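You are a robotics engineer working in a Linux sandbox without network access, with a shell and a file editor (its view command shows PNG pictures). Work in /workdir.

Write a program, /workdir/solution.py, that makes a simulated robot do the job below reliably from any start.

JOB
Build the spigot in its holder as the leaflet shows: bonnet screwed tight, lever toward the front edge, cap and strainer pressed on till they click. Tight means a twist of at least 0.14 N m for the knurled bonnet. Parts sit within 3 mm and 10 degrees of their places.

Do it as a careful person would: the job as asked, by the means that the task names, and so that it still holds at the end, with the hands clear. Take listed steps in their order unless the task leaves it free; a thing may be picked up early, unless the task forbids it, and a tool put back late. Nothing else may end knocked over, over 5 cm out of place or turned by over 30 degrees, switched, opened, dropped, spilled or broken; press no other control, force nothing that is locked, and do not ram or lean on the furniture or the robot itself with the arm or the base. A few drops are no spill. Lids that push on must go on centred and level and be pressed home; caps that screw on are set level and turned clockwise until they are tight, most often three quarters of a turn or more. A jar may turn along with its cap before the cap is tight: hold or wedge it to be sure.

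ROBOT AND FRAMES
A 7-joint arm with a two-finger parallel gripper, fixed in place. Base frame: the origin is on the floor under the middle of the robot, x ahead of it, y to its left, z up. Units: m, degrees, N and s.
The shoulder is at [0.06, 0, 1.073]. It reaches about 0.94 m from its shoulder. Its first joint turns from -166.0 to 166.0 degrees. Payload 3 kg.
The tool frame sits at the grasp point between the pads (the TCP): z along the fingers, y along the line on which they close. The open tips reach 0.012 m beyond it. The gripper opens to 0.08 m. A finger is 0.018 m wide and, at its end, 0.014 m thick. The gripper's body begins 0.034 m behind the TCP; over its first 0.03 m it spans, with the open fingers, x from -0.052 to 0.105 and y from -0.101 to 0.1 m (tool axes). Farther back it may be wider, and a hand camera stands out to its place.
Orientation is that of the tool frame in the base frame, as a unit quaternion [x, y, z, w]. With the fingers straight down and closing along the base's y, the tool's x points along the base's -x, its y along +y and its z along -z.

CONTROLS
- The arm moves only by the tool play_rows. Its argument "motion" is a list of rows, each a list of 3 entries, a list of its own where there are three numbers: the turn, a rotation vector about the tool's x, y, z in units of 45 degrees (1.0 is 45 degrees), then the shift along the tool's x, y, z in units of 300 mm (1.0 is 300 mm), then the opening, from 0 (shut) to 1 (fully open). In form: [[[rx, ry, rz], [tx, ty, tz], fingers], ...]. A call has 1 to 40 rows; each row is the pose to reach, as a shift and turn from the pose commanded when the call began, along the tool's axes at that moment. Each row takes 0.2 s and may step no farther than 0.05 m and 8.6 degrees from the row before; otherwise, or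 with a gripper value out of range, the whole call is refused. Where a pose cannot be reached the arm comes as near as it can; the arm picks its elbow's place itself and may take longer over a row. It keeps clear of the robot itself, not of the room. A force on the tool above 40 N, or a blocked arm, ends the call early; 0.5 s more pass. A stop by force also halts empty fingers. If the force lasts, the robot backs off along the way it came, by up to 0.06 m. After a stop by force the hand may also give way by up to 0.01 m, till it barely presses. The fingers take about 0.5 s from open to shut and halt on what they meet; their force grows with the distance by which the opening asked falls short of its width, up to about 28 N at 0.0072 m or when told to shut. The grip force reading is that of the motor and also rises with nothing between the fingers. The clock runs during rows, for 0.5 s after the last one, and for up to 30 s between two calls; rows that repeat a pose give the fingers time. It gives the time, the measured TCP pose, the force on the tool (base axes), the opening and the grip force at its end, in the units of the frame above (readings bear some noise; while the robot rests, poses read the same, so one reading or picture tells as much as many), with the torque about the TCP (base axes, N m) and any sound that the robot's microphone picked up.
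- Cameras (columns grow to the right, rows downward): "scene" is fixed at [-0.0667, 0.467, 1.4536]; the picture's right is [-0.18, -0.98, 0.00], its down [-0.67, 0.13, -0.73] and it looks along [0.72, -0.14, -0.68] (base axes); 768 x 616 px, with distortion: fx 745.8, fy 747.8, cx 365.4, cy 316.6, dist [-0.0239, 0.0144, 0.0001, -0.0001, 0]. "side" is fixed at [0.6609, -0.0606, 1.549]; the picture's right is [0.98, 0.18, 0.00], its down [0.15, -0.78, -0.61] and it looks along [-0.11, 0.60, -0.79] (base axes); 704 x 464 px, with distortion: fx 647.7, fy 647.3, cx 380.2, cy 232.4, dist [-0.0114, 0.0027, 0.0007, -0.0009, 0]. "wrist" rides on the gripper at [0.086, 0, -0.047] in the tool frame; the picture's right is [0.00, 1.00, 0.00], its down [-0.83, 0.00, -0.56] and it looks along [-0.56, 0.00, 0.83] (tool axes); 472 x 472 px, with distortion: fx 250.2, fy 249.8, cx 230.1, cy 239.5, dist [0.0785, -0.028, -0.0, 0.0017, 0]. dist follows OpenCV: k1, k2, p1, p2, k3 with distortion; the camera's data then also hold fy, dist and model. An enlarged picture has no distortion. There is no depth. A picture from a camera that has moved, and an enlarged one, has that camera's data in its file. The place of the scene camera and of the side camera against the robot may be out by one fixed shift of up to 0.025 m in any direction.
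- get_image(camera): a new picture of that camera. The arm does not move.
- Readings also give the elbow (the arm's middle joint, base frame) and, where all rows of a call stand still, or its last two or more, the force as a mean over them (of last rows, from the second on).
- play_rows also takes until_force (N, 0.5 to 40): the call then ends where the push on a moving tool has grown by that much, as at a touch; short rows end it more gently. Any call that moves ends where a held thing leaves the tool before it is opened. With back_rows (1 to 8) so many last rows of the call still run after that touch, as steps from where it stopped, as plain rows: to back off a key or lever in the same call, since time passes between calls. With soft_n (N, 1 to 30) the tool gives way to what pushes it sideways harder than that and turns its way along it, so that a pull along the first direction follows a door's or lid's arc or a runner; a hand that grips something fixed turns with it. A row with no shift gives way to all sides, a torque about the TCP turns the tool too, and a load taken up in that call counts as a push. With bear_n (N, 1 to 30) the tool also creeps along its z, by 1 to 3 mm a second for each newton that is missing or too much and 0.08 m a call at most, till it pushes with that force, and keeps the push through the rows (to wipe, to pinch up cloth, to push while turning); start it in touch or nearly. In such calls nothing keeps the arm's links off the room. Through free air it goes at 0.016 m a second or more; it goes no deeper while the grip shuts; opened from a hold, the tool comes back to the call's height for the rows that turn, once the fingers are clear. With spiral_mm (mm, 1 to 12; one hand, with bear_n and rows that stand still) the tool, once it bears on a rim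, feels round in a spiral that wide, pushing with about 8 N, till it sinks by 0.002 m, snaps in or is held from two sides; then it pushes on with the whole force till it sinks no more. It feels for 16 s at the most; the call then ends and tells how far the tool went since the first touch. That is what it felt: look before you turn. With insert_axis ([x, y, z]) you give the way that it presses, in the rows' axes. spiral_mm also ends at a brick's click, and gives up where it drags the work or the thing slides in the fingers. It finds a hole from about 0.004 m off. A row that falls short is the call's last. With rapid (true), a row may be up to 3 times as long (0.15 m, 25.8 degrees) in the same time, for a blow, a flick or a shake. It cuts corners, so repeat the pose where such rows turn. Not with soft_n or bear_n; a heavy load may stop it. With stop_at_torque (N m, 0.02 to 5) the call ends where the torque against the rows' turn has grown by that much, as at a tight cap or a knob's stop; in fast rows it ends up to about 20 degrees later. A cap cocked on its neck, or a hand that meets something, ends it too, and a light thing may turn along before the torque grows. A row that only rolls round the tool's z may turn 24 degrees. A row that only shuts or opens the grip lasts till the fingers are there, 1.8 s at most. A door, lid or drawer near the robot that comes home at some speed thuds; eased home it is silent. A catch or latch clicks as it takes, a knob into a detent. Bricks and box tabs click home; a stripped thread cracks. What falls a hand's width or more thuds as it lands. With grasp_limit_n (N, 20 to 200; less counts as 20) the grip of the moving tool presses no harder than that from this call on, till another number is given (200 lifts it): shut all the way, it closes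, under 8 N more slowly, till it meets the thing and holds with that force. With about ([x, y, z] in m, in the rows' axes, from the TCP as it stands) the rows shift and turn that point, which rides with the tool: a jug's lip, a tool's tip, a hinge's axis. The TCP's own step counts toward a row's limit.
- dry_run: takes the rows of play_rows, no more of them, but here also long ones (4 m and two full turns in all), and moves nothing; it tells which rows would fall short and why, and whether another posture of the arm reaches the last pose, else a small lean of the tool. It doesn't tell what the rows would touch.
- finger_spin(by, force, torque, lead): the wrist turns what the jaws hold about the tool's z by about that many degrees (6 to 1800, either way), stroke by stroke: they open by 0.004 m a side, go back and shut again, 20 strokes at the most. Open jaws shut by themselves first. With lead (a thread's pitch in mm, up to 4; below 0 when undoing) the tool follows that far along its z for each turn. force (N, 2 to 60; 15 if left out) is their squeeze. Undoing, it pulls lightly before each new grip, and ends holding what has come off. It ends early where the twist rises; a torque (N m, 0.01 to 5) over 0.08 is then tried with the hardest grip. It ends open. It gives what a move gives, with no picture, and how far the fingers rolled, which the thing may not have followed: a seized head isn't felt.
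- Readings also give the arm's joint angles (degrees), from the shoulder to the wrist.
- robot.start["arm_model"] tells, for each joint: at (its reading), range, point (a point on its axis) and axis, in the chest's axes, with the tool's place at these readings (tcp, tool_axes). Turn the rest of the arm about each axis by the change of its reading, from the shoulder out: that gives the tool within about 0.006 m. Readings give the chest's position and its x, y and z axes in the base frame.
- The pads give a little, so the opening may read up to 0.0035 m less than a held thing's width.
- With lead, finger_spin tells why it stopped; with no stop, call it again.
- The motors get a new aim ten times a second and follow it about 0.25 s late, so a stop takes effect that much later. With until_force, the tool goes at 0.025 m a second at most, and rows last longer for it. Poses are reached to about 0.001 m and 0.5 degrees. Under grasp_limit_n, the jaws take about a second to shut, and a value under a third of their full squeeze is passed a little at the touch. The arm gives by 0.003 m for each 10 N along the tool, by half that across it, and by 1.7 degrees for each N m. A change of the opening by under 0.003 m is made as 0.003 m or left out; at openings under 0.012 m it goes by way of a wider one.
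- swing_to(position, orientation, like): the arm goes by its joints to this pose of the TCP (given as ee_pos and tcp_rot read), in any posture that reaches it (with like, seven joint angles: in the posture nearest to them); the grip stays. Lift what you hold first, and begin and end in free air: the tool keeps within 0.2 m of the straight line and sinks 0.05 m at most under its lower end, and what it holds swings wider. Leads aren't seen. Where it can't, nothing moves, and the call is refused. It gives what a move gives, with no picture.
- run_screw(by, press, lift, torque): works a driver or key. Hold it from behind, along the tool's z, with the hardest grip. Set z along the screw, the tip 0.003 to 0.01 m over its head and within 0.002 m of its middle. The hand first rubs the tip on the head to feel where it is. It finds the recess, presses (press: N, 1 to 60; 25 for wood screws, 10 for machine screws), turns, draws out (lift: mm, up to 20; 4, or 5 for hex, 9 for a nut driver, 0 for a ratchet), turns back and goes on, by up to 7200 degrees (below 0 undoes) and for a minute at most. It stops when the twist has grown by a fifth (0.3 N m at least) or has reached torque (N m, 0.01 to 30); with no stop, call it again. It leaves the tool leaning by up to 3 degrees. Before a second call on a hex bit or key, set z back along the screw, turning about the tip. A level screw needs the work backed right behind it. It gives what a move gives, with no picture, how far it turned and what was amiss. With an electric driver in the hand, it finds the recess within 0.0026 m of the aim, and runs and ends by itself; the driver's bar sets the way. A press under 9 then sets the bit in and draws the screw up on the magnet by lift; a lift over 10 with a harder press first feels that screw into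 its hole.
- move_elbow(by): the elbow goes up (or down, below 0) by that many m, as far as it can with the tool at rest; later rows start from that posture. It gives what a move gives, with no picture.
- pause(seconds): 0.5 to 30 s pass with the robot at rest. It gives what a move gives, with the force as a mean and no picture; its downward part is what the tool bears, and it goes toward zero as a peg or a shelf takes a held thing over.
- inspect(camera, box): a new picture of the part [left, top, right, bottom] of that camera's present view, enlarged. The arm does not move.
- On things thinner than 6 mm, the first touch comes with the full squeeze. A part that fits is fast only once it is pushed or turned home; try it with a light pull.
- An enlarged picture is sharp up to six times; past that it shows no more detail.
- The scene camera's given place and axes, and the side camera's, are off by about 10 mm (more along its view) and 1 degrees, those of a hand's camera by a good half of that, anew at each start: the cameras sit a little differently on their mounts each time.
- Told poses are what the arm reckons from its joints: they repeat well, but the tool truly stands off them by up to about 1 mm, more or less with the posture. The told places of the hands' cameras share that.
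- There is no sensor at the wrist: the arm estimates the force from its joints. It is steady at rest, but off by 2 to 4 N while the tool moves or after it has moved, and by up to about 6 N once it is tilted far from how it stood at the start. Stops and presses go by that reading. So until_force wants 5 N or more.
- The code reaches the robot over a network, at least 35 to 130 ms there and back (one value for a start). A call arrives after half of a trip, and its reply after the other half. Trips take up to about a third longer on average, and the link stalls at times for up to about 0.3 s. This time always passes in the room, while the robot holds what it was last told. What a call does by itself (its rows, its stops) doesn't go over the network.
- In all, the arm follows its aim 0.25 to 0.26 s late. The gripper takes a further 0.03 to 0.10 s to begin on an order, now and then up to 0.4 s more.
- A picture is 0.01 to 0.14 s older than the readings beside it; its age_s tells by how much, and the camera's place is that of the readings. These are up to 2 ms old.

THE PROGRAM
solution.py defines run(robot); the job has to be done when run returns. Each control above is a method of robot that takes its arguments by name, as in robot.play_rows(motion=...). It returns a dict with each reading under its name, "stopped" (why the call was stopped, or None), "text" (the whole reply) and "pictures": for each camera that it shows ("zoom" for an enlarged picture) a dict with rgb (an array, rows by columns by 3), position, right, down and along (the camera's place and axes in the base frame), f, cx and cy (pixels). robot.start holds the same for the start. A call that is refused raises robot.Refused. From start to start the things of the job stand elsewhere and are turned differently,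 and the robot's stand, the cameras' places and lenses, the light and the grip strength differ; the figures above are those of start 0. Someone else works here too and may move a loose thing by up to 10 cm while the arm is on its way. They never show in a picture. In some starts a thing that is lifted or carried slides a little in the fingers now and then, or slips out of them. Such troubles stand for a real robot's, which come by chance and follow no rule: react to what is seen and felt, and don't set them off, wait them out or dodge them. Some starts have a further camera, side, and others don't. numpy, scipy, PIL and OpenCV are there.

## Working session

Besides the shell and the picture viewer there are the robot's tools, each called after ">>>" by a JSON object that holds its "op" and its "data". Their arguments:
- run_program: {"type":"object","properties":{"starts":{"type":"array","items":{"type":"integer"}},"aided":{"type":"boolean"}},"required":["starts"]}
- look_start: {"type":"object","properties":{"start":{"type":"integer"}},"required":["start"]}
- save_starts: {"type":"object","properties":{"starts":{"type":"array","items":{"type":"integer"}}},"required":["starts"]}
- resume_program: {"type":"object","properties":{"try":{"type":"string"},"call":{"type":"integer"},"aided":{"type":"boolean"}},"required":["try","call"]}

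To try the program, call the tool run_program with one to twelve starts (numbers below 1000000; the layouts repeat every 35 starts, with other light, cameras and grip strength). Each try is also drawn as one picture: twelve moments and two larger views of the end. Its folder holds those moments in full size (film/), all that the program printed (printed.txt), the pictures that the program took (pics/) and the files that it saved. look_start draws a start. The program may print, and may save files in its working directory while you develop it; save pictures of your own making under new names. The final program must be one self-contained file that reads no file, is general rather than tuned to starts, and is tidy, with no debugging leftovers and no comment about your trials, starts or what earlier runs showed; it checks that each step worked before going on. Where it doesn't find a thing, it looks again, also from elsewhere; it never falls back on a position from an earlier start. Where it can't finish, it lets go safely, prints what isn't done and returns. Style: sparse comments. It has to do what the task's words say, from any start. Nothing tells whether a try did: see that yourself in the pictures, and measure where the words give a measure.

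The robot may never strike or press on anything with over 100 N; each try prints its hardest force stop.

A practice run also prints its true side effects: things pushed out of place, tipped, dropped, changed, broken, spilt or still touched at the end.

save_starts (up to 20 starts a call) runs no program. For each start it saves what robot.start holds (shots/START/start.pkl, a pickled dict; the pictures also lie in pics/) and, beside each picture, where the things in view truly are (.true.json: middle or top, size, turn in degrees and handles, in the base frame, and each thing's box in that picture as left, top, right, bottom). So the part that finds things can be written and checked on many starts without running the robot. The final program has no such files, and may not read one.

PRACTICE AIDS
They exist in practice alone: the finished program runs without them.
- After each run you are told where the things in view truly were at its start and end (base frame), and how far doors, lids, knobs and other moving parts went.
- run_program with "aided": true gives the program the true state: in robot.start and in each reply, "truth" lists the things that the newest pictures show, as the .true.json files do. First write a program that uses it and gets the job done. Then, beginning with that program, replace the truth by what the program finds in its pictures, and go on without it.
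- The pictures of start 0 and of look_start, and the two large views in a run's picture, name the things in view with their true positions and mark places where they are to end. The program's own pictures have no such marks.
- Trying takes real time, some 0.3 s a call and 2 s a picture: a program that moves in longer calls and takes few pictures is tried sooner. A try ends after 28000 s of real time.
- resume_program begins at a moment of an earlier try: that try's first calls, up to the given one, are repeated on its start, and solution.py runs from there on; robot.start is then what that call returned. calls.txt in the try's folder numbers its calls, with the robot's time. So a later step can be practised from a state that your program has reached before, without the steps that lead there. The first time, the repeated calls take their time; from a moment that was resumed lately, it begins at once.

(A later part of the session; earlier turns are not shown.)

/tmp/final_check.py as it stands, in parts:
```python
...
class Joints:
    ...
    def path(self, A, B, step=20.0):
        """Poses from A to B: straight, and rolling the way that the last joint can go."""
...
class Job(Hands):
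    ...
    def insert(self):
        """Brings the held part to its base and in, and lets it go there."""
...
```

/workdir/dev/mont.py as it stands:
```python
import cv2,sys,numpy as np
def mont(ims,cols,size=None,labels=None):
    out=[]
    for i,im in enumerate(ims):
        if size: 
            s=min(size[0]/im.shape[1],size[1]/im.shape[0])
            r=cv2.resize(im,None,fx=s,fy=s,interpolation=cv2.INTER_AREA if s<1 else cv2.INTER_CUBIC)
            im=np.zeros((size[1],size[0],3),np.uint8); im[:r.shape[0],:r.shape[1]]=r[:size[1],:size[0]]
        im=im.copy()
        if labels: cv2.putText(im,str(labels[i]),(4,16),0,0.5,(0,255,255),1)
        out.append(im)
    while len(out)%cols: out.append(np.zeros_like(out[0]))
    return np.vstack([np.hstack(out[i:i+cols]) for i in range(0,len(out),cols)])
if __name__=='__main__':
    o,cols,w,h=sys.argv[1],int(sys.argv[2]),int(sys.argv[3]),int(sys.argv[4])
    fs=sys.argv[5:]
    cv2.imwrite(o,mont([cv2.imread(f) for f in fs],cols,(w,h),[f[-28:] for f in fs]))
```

>>> {"op": "run_program", "data": {"starts": [240,241,242,243,244,245,246,247,248,249,250,251]}}

```text
start 240: the program ran to its end; ended at 640 s after 415 calls; force stops 0; side effects: none; picture: runs/073_start240/film.png
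truly, at the start (base frame, m): spigot body middle [0.431, 0.364, 0.758], turned 165.0 degrees; valve liner middle [0.698, 0.271, 0.755], turned 91.0 degrees; valve core middle [0.59, 0.564, 0.773], turned 87.0 degrees; stem seal middle [0.699, 0.503, 0.755], turned -10.0 degrees; spigot lever middle [0.579, 0.329, 0.746], turned -128.0 degrees; shank gasket middle [0.69, 0.449, 0.762], turned -100.0 degrees; knurled bonnet middle [0.43, 0.47, 0.75], turned -30.0 degrees; stem cap middle [0.652, 0.308, 0.748], turned -171.0 degrees; mesh strainer middle [0.685, 0.392, 0.757], turned 157.0 degrees; gift bottle middle [0.223, 0.365, 0.812], turned -25.0 degrees; gift bottle middle [0.223, 0.45, 0.812], turned 0.0 degrees; gift bottle middle [0.223, 0.535, 0.812], turned 25.0 degrees; parts rest middle [0.69, 0.448, 0.748], turned -10.0 degrees
truly, at the end (base frame, m): spigot body middle [0.534, 0.455, 0.792], turned -1.0 degrees; valve liner middle [0.534, 0.455, 0.793], turned 179.0 degrees; valve core middle [0.534, 0.455, 0.811], turned 0.0 degrees; stem seal middle [0.533, 0.455, 0.811], turned -62.0 degrees; spigot lever middle [0.534, 0.434, 0.828], turned 0.0 degrees; shank gasket middle [0.564, 0.455, 0.791], turned -91.0 degrees; knurled bonnet middle [0.534, 0.455, 0.812], turned -80.0 degrees; stem cap middle [0.534, 0.455, 0.843], turned -146.0 degrees; mesh strainer middle [0.601, 0.455, 0.792], turned -91.0 degrees; gift bottle middle [0.223, 0.365, 0.812], turned -25.0 degrees; gift bottle middle [0.223, 0.45, 0.812], turned 0.0 degrees; gift bottle middle [0.223, 0.535, 0.812], turned 25.0 degrees; parts rest middle [0.689, 0.447, 0.748], turned -10.0 degrees
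The spigot is built.

start 241: the program ran to its end; ended at 1381 s after 644 calls; force stops 0; side effects: none; picture: runs/073_start241/film.png
truly, at the start (base frame, m): spigot body middle [0.215, 0.61, 0.758], turned 107.0 degrees; valve liner middle [0.331, 0.501, 0.755], turned 132.0 degrees; valve core middle [0.37, 0.424, 0.773], turned -69.0 degrees; stem seal middle [0.509, 0.721, 0.755], turned 0.0 degrees; spigot lever middle [0.44, 0.444, 0.746], turned -167.0 degrees; shank gasket middle [0.509, 0.666, 0.762], turned -90.0 degrees; knurled bonnet middle [0.425, 0.71, 0.75], turned -56.0 degrees; stem cap middle [0.485, 0.431, 0.748], turned -6.0 degrees; mesh strainer middle [0.514, 0.609, 0.757], turned 167.0 degrees; gift bottle middle [0.123, 0.515, 0.812], turned -25.0 degrees; gift bottle middle [0.123, 0.6, 0.812], turned 0.0 degrees; carrying handle middle [-0.045, 0.476, 0.761], turned 90.0 degrees; handle rest middle [-0.045, 0.475, 0.749], turned 0.0 degrees; gift bottle middle [0.123, 0.685, 0.812], turned 25.0 degrees; carrier base middle [-0.045, 0.595, 0.746], turned 0.0 degrees
truly, at the end (base frame, m): spigot body middle [0.435, 0.605, 0.792], turned 0.0 degrees; valve liner middle [0.435, 0.605, 0.793], turned -179.0 degrees; valve core middle [0.435, 0.605, 0.811], turned -2.0 degrees; stem seal middle [0.435, 0.605, 0.811], turned -179.0 degrees; spigot lever middle [0.434, 0.584, 0.828], turned -2.0 degrees; shank gasket middle [-0.068, 0.508, 0.756], turned -166.0 degrees; knurled bonnet middle [0.435, 0.605, 0.812], turned -6.0 degrees; stem cap middle [0.435, 0.605, 0.843], turned 0.0 degrees; mesh strainer middle [0.276, 0.454, 0.751], turned 24.0 degrees; gift bottle middle [0.123, 0.515, 0.812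], turned -25.0 degrees; gift bottle middle [0.123, 0.6, 0.812], turned 0.0 degrees; gift bottle middle [0.123, 0.685, 0.812], turned 25.0 degrees; parts rest middle [0.509, 0.665, 0.748], turned 0.0 degrees
Not fitted: gasket, strainer.
Trouble: the gasket was not found.

start 242: the program ran to its end; ended at 742 s after 429 calls; force stops 0; side effects: none; picture: runs/073_start242/film.png
truly, at the start (base frame, m): spigot body middle [0.371, 0.58, 0.758], turned 73.0 degrees; valve liner middle [0.68, 0.428, 0.755], turned 153.0 degrees; valve core middle [0.253, 0.536, 0.773], turned -176.0 degrees; stem seal middle [0.633, 0.659, 0.755], turned 2.0 degrees; spigot lever middle [0.565, 0.552, 0.746], turned 12.0 degrees; shank gasket middle [0.636, 0.604, 0.762], turned -88.0 degrees; knurled bonnet middle [0.474, 0.723, 0.75], turned 164.0 degrees; stem cap middle [0.5, 0.456, 0.748], turned -17.0 degrees; mesh strainer middle [0.643, 0.547, 0.757], turned 169.0 degrees; gift bottle middle [0.173, 0.515, 0.812], turned -25.0 degrees; gift bottle middle [0.173, 0.6, 0.812], turned 0.0 degrees; gift bottle middle [0.173, 0.685, 0.812], turned 25.0 degrees
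truly, at the end (base frame, m): spigot body middle [0.483, 0.605, 0.792], turned 0.0 degrees; valve liner middle [0.483, 0.605, 0.793], turned 180.0 degrees; valve core middle [0.483, 0.605, 0.811], turned 1.0 degrees; stem seal middle [0.484, 0.605, 0.811], turned -97.0 degrees; spigot lever middle [0.484, 0.584, 0.828], turned 1.0 degrees; shank gasket middle [0.513, 0.605, 0.792], turned 90.0 degrees; knurled bonnet middle [0.483, 0.605, 0.812], turned 39.0 degrees; stem cap middle [0.483, 0.605, 0.843], turned -2.0 degrees; mesh strainer middle [0.55, 0.605, 0.792], turned -93.0 degrees; gift bottle middle [0.173, 0.515, 0.812], turned -25.0 degrees; gift bottle middle [0.173, 0.6, 0.812], turned 0.0 degrees; gift bottle middle [0.173, 0.685, 0.812], turned 25.0 degrees; carrying handle middle [0.005, 0.476, 0.761], turned 90.0 degrees
The spigot is built.

start 243: the program ran to its end; ended at 747 s after 439 calls; force stops 0; side effects: none; picture: runs/073_start243/film.png
truly, at the start (base frame, m): spigot body middle [0.171, 0.697, 0.758], turned -116.0 degrees; valve liner middle [0.503, 0.545, 0.755], turned 129.0 degrees; valve core middle [0.209, 0.503, 0.773], turned -46.0 degrees; stem seal middle [0.487, 0.723, 0.755], turned 19.0 degrees; spigot lever middle [0.392, 0.465, 0.746], turned 53.0 degrees; shank gasket middle [0.505, 0.671, 0.762], turned -71.0 degrees; knurled bonnet middle [0.28, 0.602, 0.75], turned -153.0 degrees; stem cap middle [0.545, 0.492, 0.748], turned -5.0 degrees; mesh strainer middle [0.529, 0.619, 0.757], turned -174.0 degrees; gift bottle middle [0.073, 0.515, 0.812], turned -25.0 degrees; gift bottle middle [0.073, 0.6, 0.812], turned 0.0 degrees; gift bottle middle [0.073, 0.685, 0.812], turned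 25.0 degrees; carrying handle middle [-0.095, 0.476, 0.761], turned 90.0 degrees; handle rest middle [-0.095, 0.475, 0.749], turned 0.0 degrees; carrier base middle [-0.095, 0.595, 0.746], turned 0.0 degrees
truly, at the end (base frame, m): spigot body middle [0.384, 0.605, 0.792], turned 0.0 degrees; valve liner middle [0.384, 0.606, 0.793], turned 90.0 degrees; valve core middle [0.384, 0.605, 0.811], turned 1.0 degrees; stem seal middle [0.384, 0.605, 0.811], turned -120.0 degrees; spigot lever middle [0.385, 0.584, 0.829], turned 1.0 degrees; shank gasket middle [0.414, 0.605, 0.792], turned -90.0 degrees; knurled bonnet middle [0.384, 0.605, 0.812], turned 172.0 degrees; stem cap middle [0.384, 0.605, 0.843], turned 8.0 degrees; mesh strainer middle [0.451, 0.606, 0.792], turned 102.0 degrees; gift bottle middle [0.073, 0.515, 0.812], turned -25.0 degrees; gift bottle middle [0.073, 0.6, 0.812], turned 0.0 degrees; gift bottle middle [0.073, 0.685, 0.812], turned 25.0 degrees; parts rest middle [0.506, 0.671, 0.748], turned 19.0 degrees
The spigot is built.

start 244: the program ran to its end; ended at 814 s after 465 calls; force stops 0; side effects: none; picture: runs/073_start244/film.png
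truly, at the start (base frame, m): spigot body middle [0.416, 0.401, 0.758], turned 18.0 degrees; valve liner middle [0.606, 0.471, 0.755], turned 120.0 degrees; valve core middle [0.408, 0.554, 0.773], turned -14.0 degrees; stem seal middle [0.675, 0.552, 0.755], turned 22.0 degrees; spigot lever middle [0.439, 0.476, 0.746], turned 59.0 degrees; shank gasket middle [0.695, 0.501, 0.762], turned -68.0 degrees; knurled bonnet middle [0.466, 0.565, 0.75], turned 17.0 degrees; stem cap middle [0.598, 0.355, 0.748], turned -65.0 degrees; mesh strainer middle [0.72, 0.449, 0.757], turned -172.0 degrees; gift bottle middle [0.223, 0.415, 0.812], turned -25.0 degrees; gift bottle middle [0.223, 0.5, 0.812], turned 0.0 degrees; gift bottle middle [0.223, 0.585, 0.812], turned 25.0 degrees; carrying handle middle [0.055, 0.376, 0.761], turned 90.0 degrees
truly, at the end (base frame, m): spigot body middle [0.535, 0.505, 0.792], turned 0.0 degrees; valve liner middle [0.535, 0.505, 0.793], turned 90.0 degrees; valve core middle [0.534, 0.505, 0.811], turned 4.0 degrees; stem seal middle [0.535, 0.505, 0.811], turned 41.0 degrees; spigot lever middle [0.535, 0.484, 0.829], turned 4.0 degrees; shank gasket middle [0.565, 0.505, 0.791], turned -90.0 degrees; knurled bonnet middle [0.535, 0.505, 0.812], turned -58.0 degrees; stem cap middle [0.534, 0.505, 0.843], turned -54.0 degrees; mesh strainer middle [0.602, 0.505, 0.792], turned 90.0 degrees; gift bottle middle [0.223, 0.415, 0.812], turned -25.0 degrees; gift bottle middle [0.223, 0.5, 0.812], turned 0.0 degrees; gift bottle middle [0.223, 0.585, 0.812], turned 25.0 degrees; carrying handle middle [0.055, 0.376, 0.761], turned 90.0 degrees; parts rest middle [0.695, 0.5, 0.748], turned 22.0 degrees
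The spigot is built.

start 245: the program ran to its end; ended at 938 s after 463 calls; force stops 0; side effects: none; picture: runs/073_start245/film.png
truly, at the start (base frame, m): spigot body middle [0.444, 0.559, 0.758], turned 1.0 degrees; valve liner middle [0.666, 0.426, 0.755], turned 46.0 degrees; valve core middle [0.471, 0.409, 0.773], turned 50.0 degrees; stem seal middle [0.716, 0.389, 0.755], turned -30.0 degrees; spigot lever middle [0.52, 0.323, 0.746], turned -6.0 degrees; shank gasket middle [0.688, 0.341, 0.762], turned -120.0 degrees; knurled bonnet middle [0.524, 0.61, 0.75], turned -38.0 degrees; stem cap middle [0.528, 0.395, 0.748], turned -14.0 degrees; mesh strainer middle [0.663, 0.289, 0.757], turned 136.0 degrees; gift bottle middle [0.31, 0.631, 0.812], turned -70.0 degrees
truly, at the end (base frame, m): spigot body middle [0.593, 0.474, 0.792], turned -46.0 degrees; valve liner middle [0.593, 0.474, 0.793], turned -47.0 degrees; valve core middle [0.593, 0.475, 0.811], turned 133.0 degrees; stem seal middle [0.593, 0.474, 0.811], turned -100.0 degrees; spigot lever middle [0.577, 0.46, 0.829], turned -47.0 degrees; shank gasket middle [0.614, 0.453, 0.792], turned -136.0 degrees; knurled bonnet middle [0.593, 0.474, 0.812], turned 15.0 degrees; stem cap middle [0.593, 0.475, 0.843], turned 65.0 degrees; mesh strainer middle [0.64, 0.427, 0.792], turned -137.0 degrees; parts rest middle [0.689, 0.341, 0.748], turned -30.0 degrees; gift bottle middle [0.31, 0.631, 0.812], turned -70.0 degrees; gift bottle middle [0.37, 0.691, 0.812], turned -45.0 degrees
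The spigot is built.

start 246: the program ran to its end; ended at 694 s after 436 calls; force stops 0; side effects: none; picture: runs/073_start246/film.png
truly, at the start (base frame, m): spigot body middle [0.653, 0.495, 0.758], turned -120.0 degrees; valve liner middle [0.29, 0.452, 0.755], turned 67.0 degrees; valve core middle [0.29, 0.674, 0.773], turned 54.0 degrees; stem seal middle [0.566, 0.662, 0.755], turned -12.0 degrees; spigot lever middle [0.383, 0.438, 0.746], turned -75.0 degrees; shank gasket middle [0.555, 0.608, 0.762], turned -102.0 degrees; knurled bonnet middle [0.326, 0.524, 0.75], turned -165.0 degrees; stem cap middle [0.506, 0.472, 0.748], turned 111.0 degrees; mesh strainer middle [0.548, 0.551, 0.757], turned 155.0 degrees
truly, at the end (base frame, m): spigot body middle [0.433, 0.555, 0.792], turned 0.0 degrees; valve liner middle [0.433, 0.555, 0.793], turned 0.0 degrees; valve core middle [0.433, 0.555, 0.811], turned 1.0 degrees; stem seal middle [0.433, 0.555, 0.811], turned 137.0 degrees; spigot lever middle [0.434, 0.534, 0.828], turned 1.0 degrees; shank gasket middle [0.463, 0.555, 0.792], turned -90.0 degrees; knurled bonnet middle [0.433, 0.555, 0.812], turned -130.0 degrees; stem cap middle [0.433, 0.555, 0.843], turned 102.0 degrees; mesh strainer middle [0.5, 0.555, 0.792], turned -91.0 degrees; gift bottle middle [0.123, 0.465, 0.812], turned -25.0 degrees; gift bottle middle [0.123, 0.55, 0.812], turned 0.0 degrees; gift bottle middle [0.123, 0.635, 0.812], turned 25.0 degrees; parts rest middle [0.555, 0.607, 0.748], turned -12.0 degrees
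The spigot is built.

start 247: the program ran to its end; ended at 663 s after 396 calls; force stops 0; side effects: none; picture: runs/073_start247/film.png
truly, at the start (base frame, m): spigot body middle [0.212, 0.398, 0.758], turned 177.0 degrees; valve liner middle [0.322, 0.348, 0.755], turned -68.0 degrees; valve core middle [0.438, 0.358, 0.773], turned 102.0 degrees; stem seal middle [0.564, 0.528, 0.755], turned -37.0 degrees; spigot lever middle [0.439, 0.286, 0.746], turned 69.0 degrees; shank gasket middle [0.531, 0.484, 0.762], turned -127.0 degrees; knurled bonnet middle [0.37, 0.575, 0.75], turned -139.0 degrees; stem cap middle [0.522, 0.362, 0.748], turned -2.0 degrees; mesh strainer middle [0.5, 0.436, 0.757], turned 129.0 degrees
truly, at the end (base frame, m): spigot body middle [0.383, 0.455, 0.792], turned 0.0 degrees; valve liner middle [0.383, 0.456, 0.793], turned -90.0 degrees; valve core middle [0.383, 0.455, 0.811], turned -180.0 degrees; stem seal middle [0.383, 0.455, 0.811], turned -23.0 degrees; spigot lever middle [0.383, 0.434, 0.829], turned 0.0 degrees; shank gasket middle [0.413, 0.456, 0.791], turned -90.0 degrees; knurled bonnet middle [0.383, 0.455, 0.812], turned -179.0 degrees; stem cap middle [0.383, 0.455, 0.843], turned 18.0 degrees; mesh strainer middle [0.45, 0.456, 0.792], turned -90.0 degrees; parts rest middle [0.53, 0.483, 0.748], turned -37.0 degrees; gift bottle middle [0.073, 0.365, 0.812], turned -25.0 degrees; gift bottle middle [0.073, 0.45, 0.812], turned 0.0 degrees; gift bottle middle [0.073, 0.535, 0.812], turned 25.0 degrees; spigot leaflet middle [0.333, 0.773, 0.873], turned -6.0 degrees
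The spigot is built.

start 248: the program ran to its end; ended at 685 s after 419 calls; force stops 0; side effects: none; picture: runs/073_start248/film.png
truly, at the start (base frame, m): spigot body middle [0.257, 0.546, 0.758], turned 146.0 degrees; valve liner middle [0.497, 0.438, 0.755], turned -149.0 degrees; valve core middle [0.545, 0.731, 0.773], turned -152.0 degrees; stem seal middle [0.578, 0.659, 0.755], turned -20.0 degrees; spigot lever middle [0.423, 0.487, 0.746], turned 26.0 degrees; shank gasket middle [0.56, 0.607, 0.762], turned -110.0 degrees; knurled bonnet middle [0.347, 0.607, 0.75], turned 176.0 degrees; stem cap middle [0.546, 0.422, 0.748], turned 66.0 degrees; mesh strainer middle [0.545, 0.552, 0.757], turned 147.0 degrees
truly, at the end (base frame, m): spigot body middle [0.434, 0.605, 0.792], turned -1.0 degrees; valve liner middle [0.434, 0.606, 0.793], turned -92.0 degrees; valve core middle [0.434, 0.606, 0.811], turned -177.0 degrees; stem seal middle [0.435, 0.606, 0.811], turned -120.0 degrees; spigot lever middle [0.436, 0.584, 0.829], turned 3.0 degrees; shank gasket middle [0.464, 0.605, 0.791], turned -91.0 degrees; knurled bonnet middle [0.434, 0.605, 0.812], turned 169.0 degrees; stem cap middle [0.434, 0.606, 0.843], turned 89.0 degrees; mesh strainer middle [0.501, 0.605, 0.792], turned -91.0 degrees; gift bottle middle [0.123, 0.515, 0.812], turned -25.0 degrees; gift bottle middle [0.123, 0.6, 0.812], turned 0.0 degrees; gift bottle middle [0.123, 0.685, 0.812], turned 25.0 degrees; parts rest middle [0.559, 0.606, 0.748], turned -20.0 degrees
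The spigot is built.

start 249: the program ran to its end; ended at 1018 s after 568 calls; force stops 0; side effects: none; picture: runs/073_start249/film.png
truly, at the start (base frame, m): spigot body middle [0.597, 0.11, 0.758], turned 135.0 degrees; valve liner middle [0.656, 0.196, 0.755], turned -154.0 degrees; valve core middle [0.698, 0.318, 0.773], turned -46.0 degrees; stem seal middle [0.94, 0.046, 0.755], turned -54.0 degrees; spigot lever middle [0.75, -0.047, 0.746], turned 36.0 degrees; shank gasket middle [0.896, 0.013, 0.762], turned -144.0 degrees; knurled bonnet middle [0.701, 0.233, 0.75], turned -36.0 degrees; stem cap middle [0.746, -0.137, 0.748], turned -35.0 degrees; mesh strainer middle [0.853, -0.024, 0.757], turned 113.0 degrees; gift bottle middle [0.486, 0.242, 0.812], turned -70.0 degrees
truly, at the end (base frame, m): spigot body middle [0.769, 0.087, 0.798], turned -49.0 degrees; valve liner middle [0.768, 0.087, 0.799], turned 130.0 degrees; valve core middle [0.761, 0.093, 0.814], turned 133.0 degrees; stem seal middle [0.761, 0.093, 0.814], turned 79.0 degrees; spigot lever middle [0.739, 0.086, 0.827], turned -52.0 degrees; shank gasket middle [0.786, 0.067, 0.812], turned -2.0 degrees; knurled bonnet middle [0.761, 0.093, 0.814], turned -56.0 degrees; stem cap middle [0.749, 0.104, 0.841], turned -12.0 degrees; mesh strainer middle [0.841, 0.087, 0.755], turned -10.0 degrees; gift bottle middle [0.486, 0.242, 0.812], turned -70.0 degrees; gift bottle middle [0.547, 0.302, 0.812], turned -45.0 degrees; gift bottle middle [0.607, 0.362, 0.812], turned -20.0 degrees; carrying handle middle [0.34, 0.333, 0.761], turned 45.0 degrees
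Not fitted: strainer.
Trouble: the strainer can't be reached.

start 250: the program ran to its end; ended at 868 s after 514 calls; force stops 0; side effects: none; picture: runs/073_start250/film.png
truly, at the start (base frame, m): spigot body middle [0.395, 0.411, 0.758], turned -135.0 degrees; valve liner middle [0.566, 0.37, 0.755], turned -1.0 degrees; valve core middle [0.43, 0.582, 0.773], turned 110.0 degrees; stem seal middle [0.69, 0.58, 0.755], turned -2.0 degrees; spigot lever middle [0.492, 0.348, 0.746], turned -33.0 degrees; shank gasket middle [0.688, 0.525, 0.762], turned -92.0 degrees; knurled bonnet middle [0.529, 0.634, 0.75], turned -94.0 degrees; stem cap middle [0.611, 0.485, 0.748], turned 35.0 degrees; mesh strainer middle [0.691, 0.468, 0.757], turned 165.0 degrees; gift bottle middle [0.223, 0.5, 0.812], turned 0.0 degrees; gift bottle middle [0.223, 0.415, 0.812], turned -25.0 degrees; gift bottle middle [0.223, 0.585, 0.812], turned 25.0 degrees; carrying handle middle [0.055, 0.376, 0.761], turned 90.0 degrees; carrier base middle [0.055, 0.495, 0.746], turned 0.0 degrees; handle rest middle [0.055, 0.375, 0.749], turned 0.0 degrees
truly, at the end (base frame, m): spigot body middle [0.533, 0.505, 0.792], turned 0.0 degrees; valve liner middle [0.533, 0.505, 0.794], turned -91.0 degrees; valve core middle [0.533, 0.505, 0.811], turned 178.0 degrees; stem seal middle [0.534, 0.505, 0.811], turned -145.0 degrees; spigot lever middle [0.533, 0.484, 0.829], turned -2.0 degrees; shank gasket middle [0.563, 0.505, 0.792], turned -90.0 degrees; knurled bonnet middle [0.533, 0.505, 0.812], turned -55.0 degrees; stem cap middle [0.533, 0.505, 0.843], turned 5.0 degrees; mesh strainer middle [0.6, 0.505, 0.792], turned 91.0 degrees; gift bottle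 middle [0.223, 0.415, 0.812], turned -25.0 degrees; gift bottle middle [0.223, 0.5, 0.812], turned 0.0 degrees; gift bottle middle [0.223, 0.585, 0.812], turned 25.0 degrees; carrying handle middle [0.055, 0.376, 0.761], turned 90.0 degrees; parts rest middle [0.689, 0.524, 0.748], turned -2.0 degrees
The spigot is built.

start 251: the program ran to its end; ended at 684 s after 414 calls; force stops 1, the hardest at 40 N; side effects: none; picture: runs/073_start251/film.png
truly, at the start (base frame, m): spigot body middle [0.362, 0.402, 0.758], turned -52.0 degrees; valve liner middle [0.412, 0.559, 0.755], turned -122.0 degrees; valve core middle [0.699, 0.431, 0.773], turned -65.0 degrees; stem seal middle [0.681, 0.315, 0.755], turned -52.0 degrees; spigot lever middle [0.462, 0.265, 0.746], turned 67.0 degrees; shank gasket middle [0.638, 0.281, 0.762], turned -142.0 degrees; knurled bonnet middle [0.511, 0.547, 0.75], turned 180.0 degrees; stem cap middle [0.498, 0.209, 0.748], turned 32.0 degrees; mesh strainer middle [0.596, 0.242, 0.757], turned 114.0 degrees; gift bottle middle [0.239, 0.56, 0.812], turned -70.0 degrees; gift bottle middle [0.299, 0.62, 0.812], turned -45.0 degrees; gift bottle middle [0.359, 0.68, 0.812], turned -20.0 degrees; carrying handle middle [0.093, 0.651, 0.761], turned 45.0 degrees; handle rest middle [0.092, 0.651, 0.749], turned -45.0 degrees; carrier base middle [0.177, 0.735, 0.746], turned -45.0 degrees
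truly, at the end (base frame, m): spigot body middle [0.523, 0.404, 0.792], turned -47.0 degrees; valve liner middle [0.522, 0.405, 0.793], turned -136.0 degrees; valve core middle [0.523, 0.405, 0.811], turned 136.0 degrees; stem seal middle [0.523, 0.405, 0.811], turned -108.0 degrees; spigot lever middle [0.508, 0.389, 0.829], turned -44.0 degrees; shank gasket middle [0.543, 0.383, 0.791], turned -137.0 degrees; knurled bonnet middle [0.522, 0.405, 0.812], turned 168.0 degrees; stem cap middle [0.523, 0.405, 0.843], turned 73.0 degrees; mesh strainer middle [0.568, 0.356, 0.792], turned -137.0 degrees; parts rest middle [0.637, 0.28, 0.748], turned -52.0 degrees; gift bottle middle [0.239, 0.56, 0.812], turned -70.0 degrees; gift bottle middle [0.299, 0.62, 0.812], turned -45.0 degrees; gift bottle middle [0.359, 0.68, 0.812], turned -20.0 degrees
The spigot is built.
```

View /workdir/runs/073_start249/film.png

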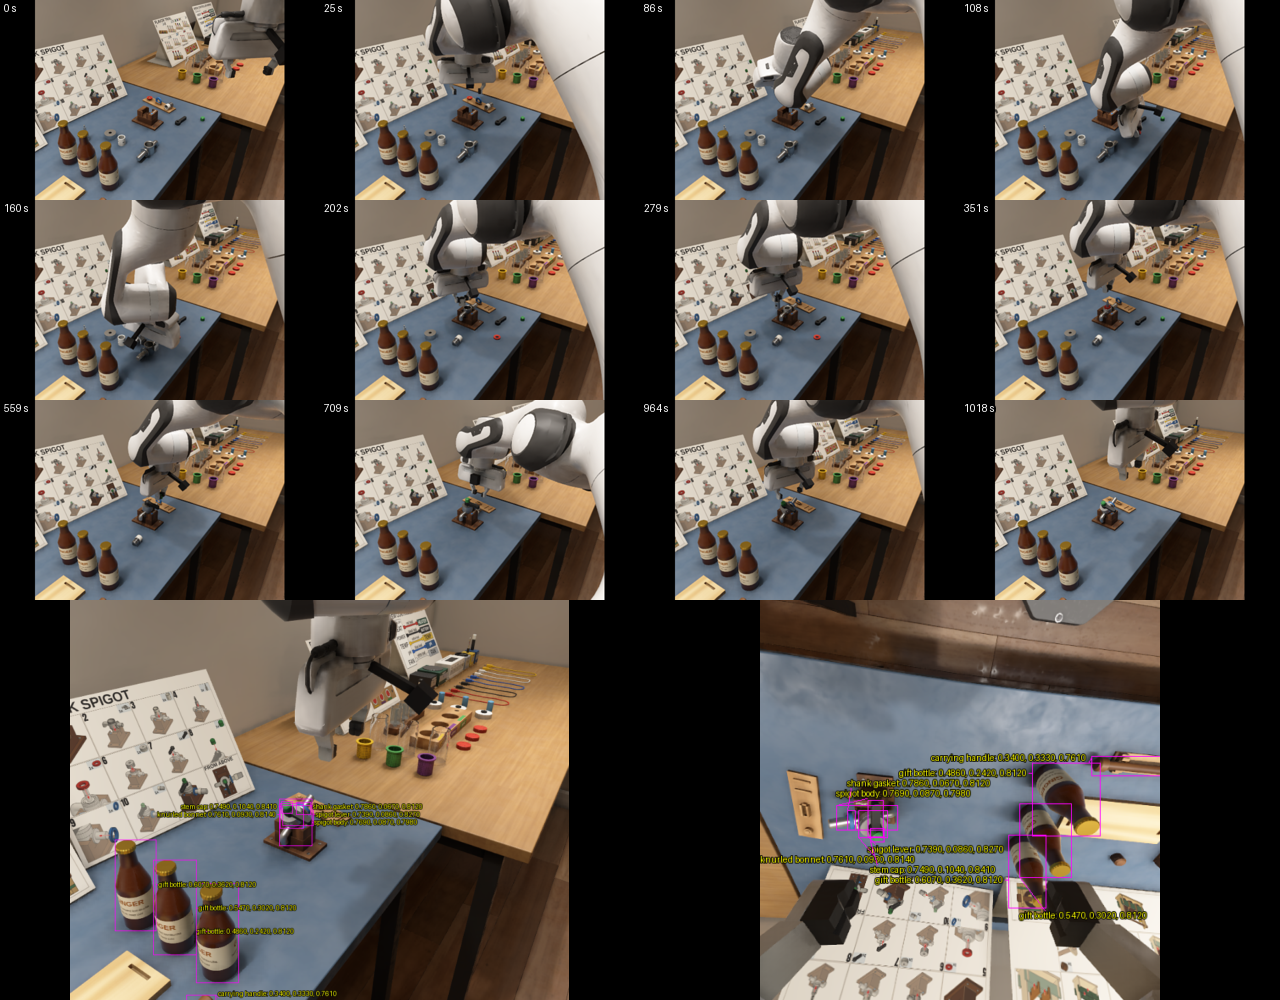

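```bash
cd /workdir && cat /tmp/mock_a.txt | cut -c1-220; ls runs/073_start249; wc -l runs/073_start249/calls.txt; sed -n 1,5p runs/073_start249/calls.txt | cut -c1-300; cat dev/before.py dev/wide.py dev/sv.py
```

```text
0 stand 28 parts 22 102s  | 
1 stand 16 parts 17 298s  | 
2 stand 9 parts 28 502s  | H:seal; H:strainer
3 stand 2 parts 27 264s  | 
4 stand 24 parts 33 221s  | 
5 stand 28 parts 22 233s  | 
6 stand 15 parts 18 200s  | H:strainer
7 stand 32 parts 21 124s  | H:seal; H:lever; H:gasket
8 stand 11 parts 24 67s  | 
9 stand 14 parts 30 136s  | 
10 stand 33 parts 26 60s  | 
11 stand 4 parts 34 142s  | H:strainer
12 stand 20 parts 8 35s  | 
13 stand 30 parts 34 88s  | 
14 stand 5 parts 29 42s  | 
15 stand 31 parts 24 60s  | H:strainer
16 stand 18 parts 19 44s  | 
17 stand 29 parts 25 63s  | 
18 stand 13 parts 30 66s  | 
19 stand 14 parts 20 35s FAIL the seal can't be reached | H:seal; blocker None; H:gasket; H:strainer; blocker None
20 stand 9 parts 30 43s  | 
21 stand 27 parts 10 46s  | 
22 stand 26 parts 12 43s  | 
23 stand 24 parts 1 35s  | 
calls.txt
film
film.png
pics
printed.txt
solution.py
568 runs/073_start249/calls.txt
1 1.2 s play_rows
2 3.8 s swing_to
3 4.8 s play_rows
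4 4.9 s inspect
5 5.1 s inspect
# usage: before.py NNN start:call ...  -> the pictures just before, and after, each call
import sys,glob,os,cv2
sys.path.insert(0,'/workdir/dev')
from mont import mont
ims,lab=[],[]
for a in sys.argv[2:]:
    s,c=a.split(':'); fs=sorted(glob.glob(f'/workdir/runs/{sys.argv[1]}_start{s}/pics/*_zoom.png'))
    k=[int(os.path.basename(f)[:3]) for f in fs].index(int(c))
    for f in fs[k-5:k+3]: ims.append(cv2.imread(f)); lab.append(f'{s} #{os.path.basename(f)[:3]}')
cv2.imwrite('/workdir/v/m1.png',mont(ims,8,(170,170),lab))
# wide overview pictures per run: after the opening survey they mean that a part was looked for again
import sys,glob,json,os,numpy as np
for run in sorted(glob.glob(f'/workdir/runs/{sys.argv[1]}_start*')):
    js=sorted(glob.glob(run+'/pics/*_zoom.json')); out=[]
    for j in js:
        d=json.load(open(j))
        if d['f']<420 and d['position'][2]>1.08: out.append(int(os.path.basename(j)[:3]))
    print(os.path.basename(run),len(js),out)
# usage: sv.py cols size run sel [run sel ...]
import sys,pickle,cv2,numpy as np,glob
sys.path.insert(0,'/workdir/dev')
from mont import mont
ims=[];lab=[]; cols,sz=int(sys.argv[1]),int(sys.argv[2]); args=sys.argv[3:]
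for run,sel in zip(args[::2],args[1::2]):
    L=pickle.load(open(f'/workdir/runs/{run}/log.pkl','rb'))['views']; idx=[]
    for t in sel.split(','):
        if ':' in t: a,b=t.split(':'); idx+=list(range(len(L)))[slice(int(a) if a else None,int(b) if b else None)]
        elif t: idx.append(int(t)%len(L))
    for i in idx:
        im=cv2.imdecode(L[i]['png'],1)[:,:,::-1].copy()
        for at,ok in L[i].get('marks',[]):
            for a,o in zip(at,ok): cv2.circle(im,tuple(int(round(x*8)) for x in a),10,(0,255,0) if o else (255,0,255),-1,cv2.LINE_AA,3)
        ims.append(im); lab.append(f'{run.split("start")[-1]} #{i}')
cv2.imwrite('/workdir/v/m1.png',mont(ims,cols,(sz,sz),lab))
```

```bash
cd /workdir && awk 'NR>=395' runs/073_start249/calls.txt | awk '{printf "%s:%s:%s ", $1,$2,substr($4,1,4)}' | fold -w 200; echo; python3 - <<'E'
import sys,glob,os,cv2
sys.path.insert(0,'/workdir/dev')
from mont import mont
fs=sorted(glob.glob('/workdir/runs/073_start249/pics/*_zoom.png'))
fs=[f for f in fs if int(os.path.basename(f)[:3])>=400]
print(len(fs))
ims=[cv2.imread(f) for f in fs]; lab=[os.path.basename(f)[:3] for f in fs]
cv2.imwrite('/workdir/v/m1.png',mont(ims[:72],12,(125,125),lab[:72]))
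E
```

```text
395:639.6:insp 396:640.0:insp 397:640.7:insp 398:643.5:play 399:643.7:insp 400:644.0:insp 401:647.3:play 402:648.3:play 403:649.4:play 404:650.4:play 405:651.4:play 406:652.4:play 407:653.5:play 408:6
54.5:play 409:655.5:play 410:656.5:play 411:657.6:play 412:658.6:play 413:659.6:play 414:660.6:play 415:662.5:play 416:663.9:play 417:664.0:insp 418:664.4:insp 419:665.2:insp 420:673.2:play 421:675.2:
play 422:675.4:insp 423:679.6:play 424:681.7:play 425:681.9:insp 426:684.4:play 427:685.6:play 428:687.2:play 429:687.4:insp 430:691.1:play 431:693.9:play 432:696.8:play 433:698.8:play 434:698.9:insp 
435:699.2:insp 436:699.6:insp 437:701.2:play 438:701.4:insp 439:701.7:insp 440:702.9:play 441:705.3:play 442:705.4:insp 443:706.9:play 444:708.5:play 445:708.7:insp 446:709.1:insp 447:710.0:insp 448:7
14.3:play 449:714.4:insp 450:714.8:insp 451:715.7:insp 452:721.1:play 453:722.5:play 454:722.6:insp 455:723.1:insp 456:723.9:insp 457:729.0:play 458:730.7:play 459:730.8:insp 460:731.2:insp 461:732.0:
insp 462:737.7:play 463:740.5:play 464:743.4:play 465:744.4:play 466:744.6:insp 467:745.1:insp 468:745.5:insp 469:745.8:insp 470:747.2:insp 471:750.4:play 472:750.5:insp 473:753.5:play 474:756.3:play 
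475:759.2:play 476:759.3:insp 477:762.2:play 478:765.1:play 479:765.2:insp 480:797.6:play 481:797.8:insp 482:801.0:play 483:803.1:play 484:803.2:insp 485:805.7:play 486:807.0:play 487:808.6:play 488:8
08.7:insp 489:810.4:insp 490:813.4:play 491:813.5:insp 492:813.8:insp 493:814.2:insp 494:815.8:play 495:815.9:insp 496:816.2:insp 497:817.4:play 498:819.8:play 499:820.8:play 500:821.9:play 501:822.9:
play 502:823.0:insp 503:824.5:play 504:826.1:play 505:826.2:insp 506:826.6:insp 507:827.3:insp 508:831.5:play 509:831.7:insp 510:832.1:insp 511:832.8:insp 512:837.8:play 513:839.2:play 514:839.4:insp 
515:839.8:insp 516:840.5:insp 517:845.4:play 518:847.0:play 519:847.2:insp 520:847.5:insp 521:848.2:insp 522:853.6:play 523:856.4:play 524:859.3:play 525:860.3:play 526:860.4:insp 527:861.0:insp 528:8
61.2:insp 529:861.6:insp 530:862.9:insp 531:864.0:insp 532:865.2:insp 533:866.3:insp 534:867.3:insp 535:868.4:insp 536:869.5:insp 537:870.6:insp 538:873.8:play 539:873.9:insp 540:876.8:play 541:878.2:
play 542:878.4:insp 543:881.3:play 544:883.0:play 545:883.1:insp 546:915.9:play 547:918.8:play 548:921.4:play 549:921.5:insp 550:924.5:play 551:926.7:play 552:926.8:insp 553:929.7:play 554:931.4:play 
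555:931.5:insp 556:964.3:play 557:967.1:play 558:969.8:play 559:969.9:insp 560:972.8:play 561:975.7:play 562:977.5:play 563:977.8:insp 564:980.7:play 565:983.6:play 566:983.7:insp 567:1016.5:play 568:
1017.7:play 
92
```

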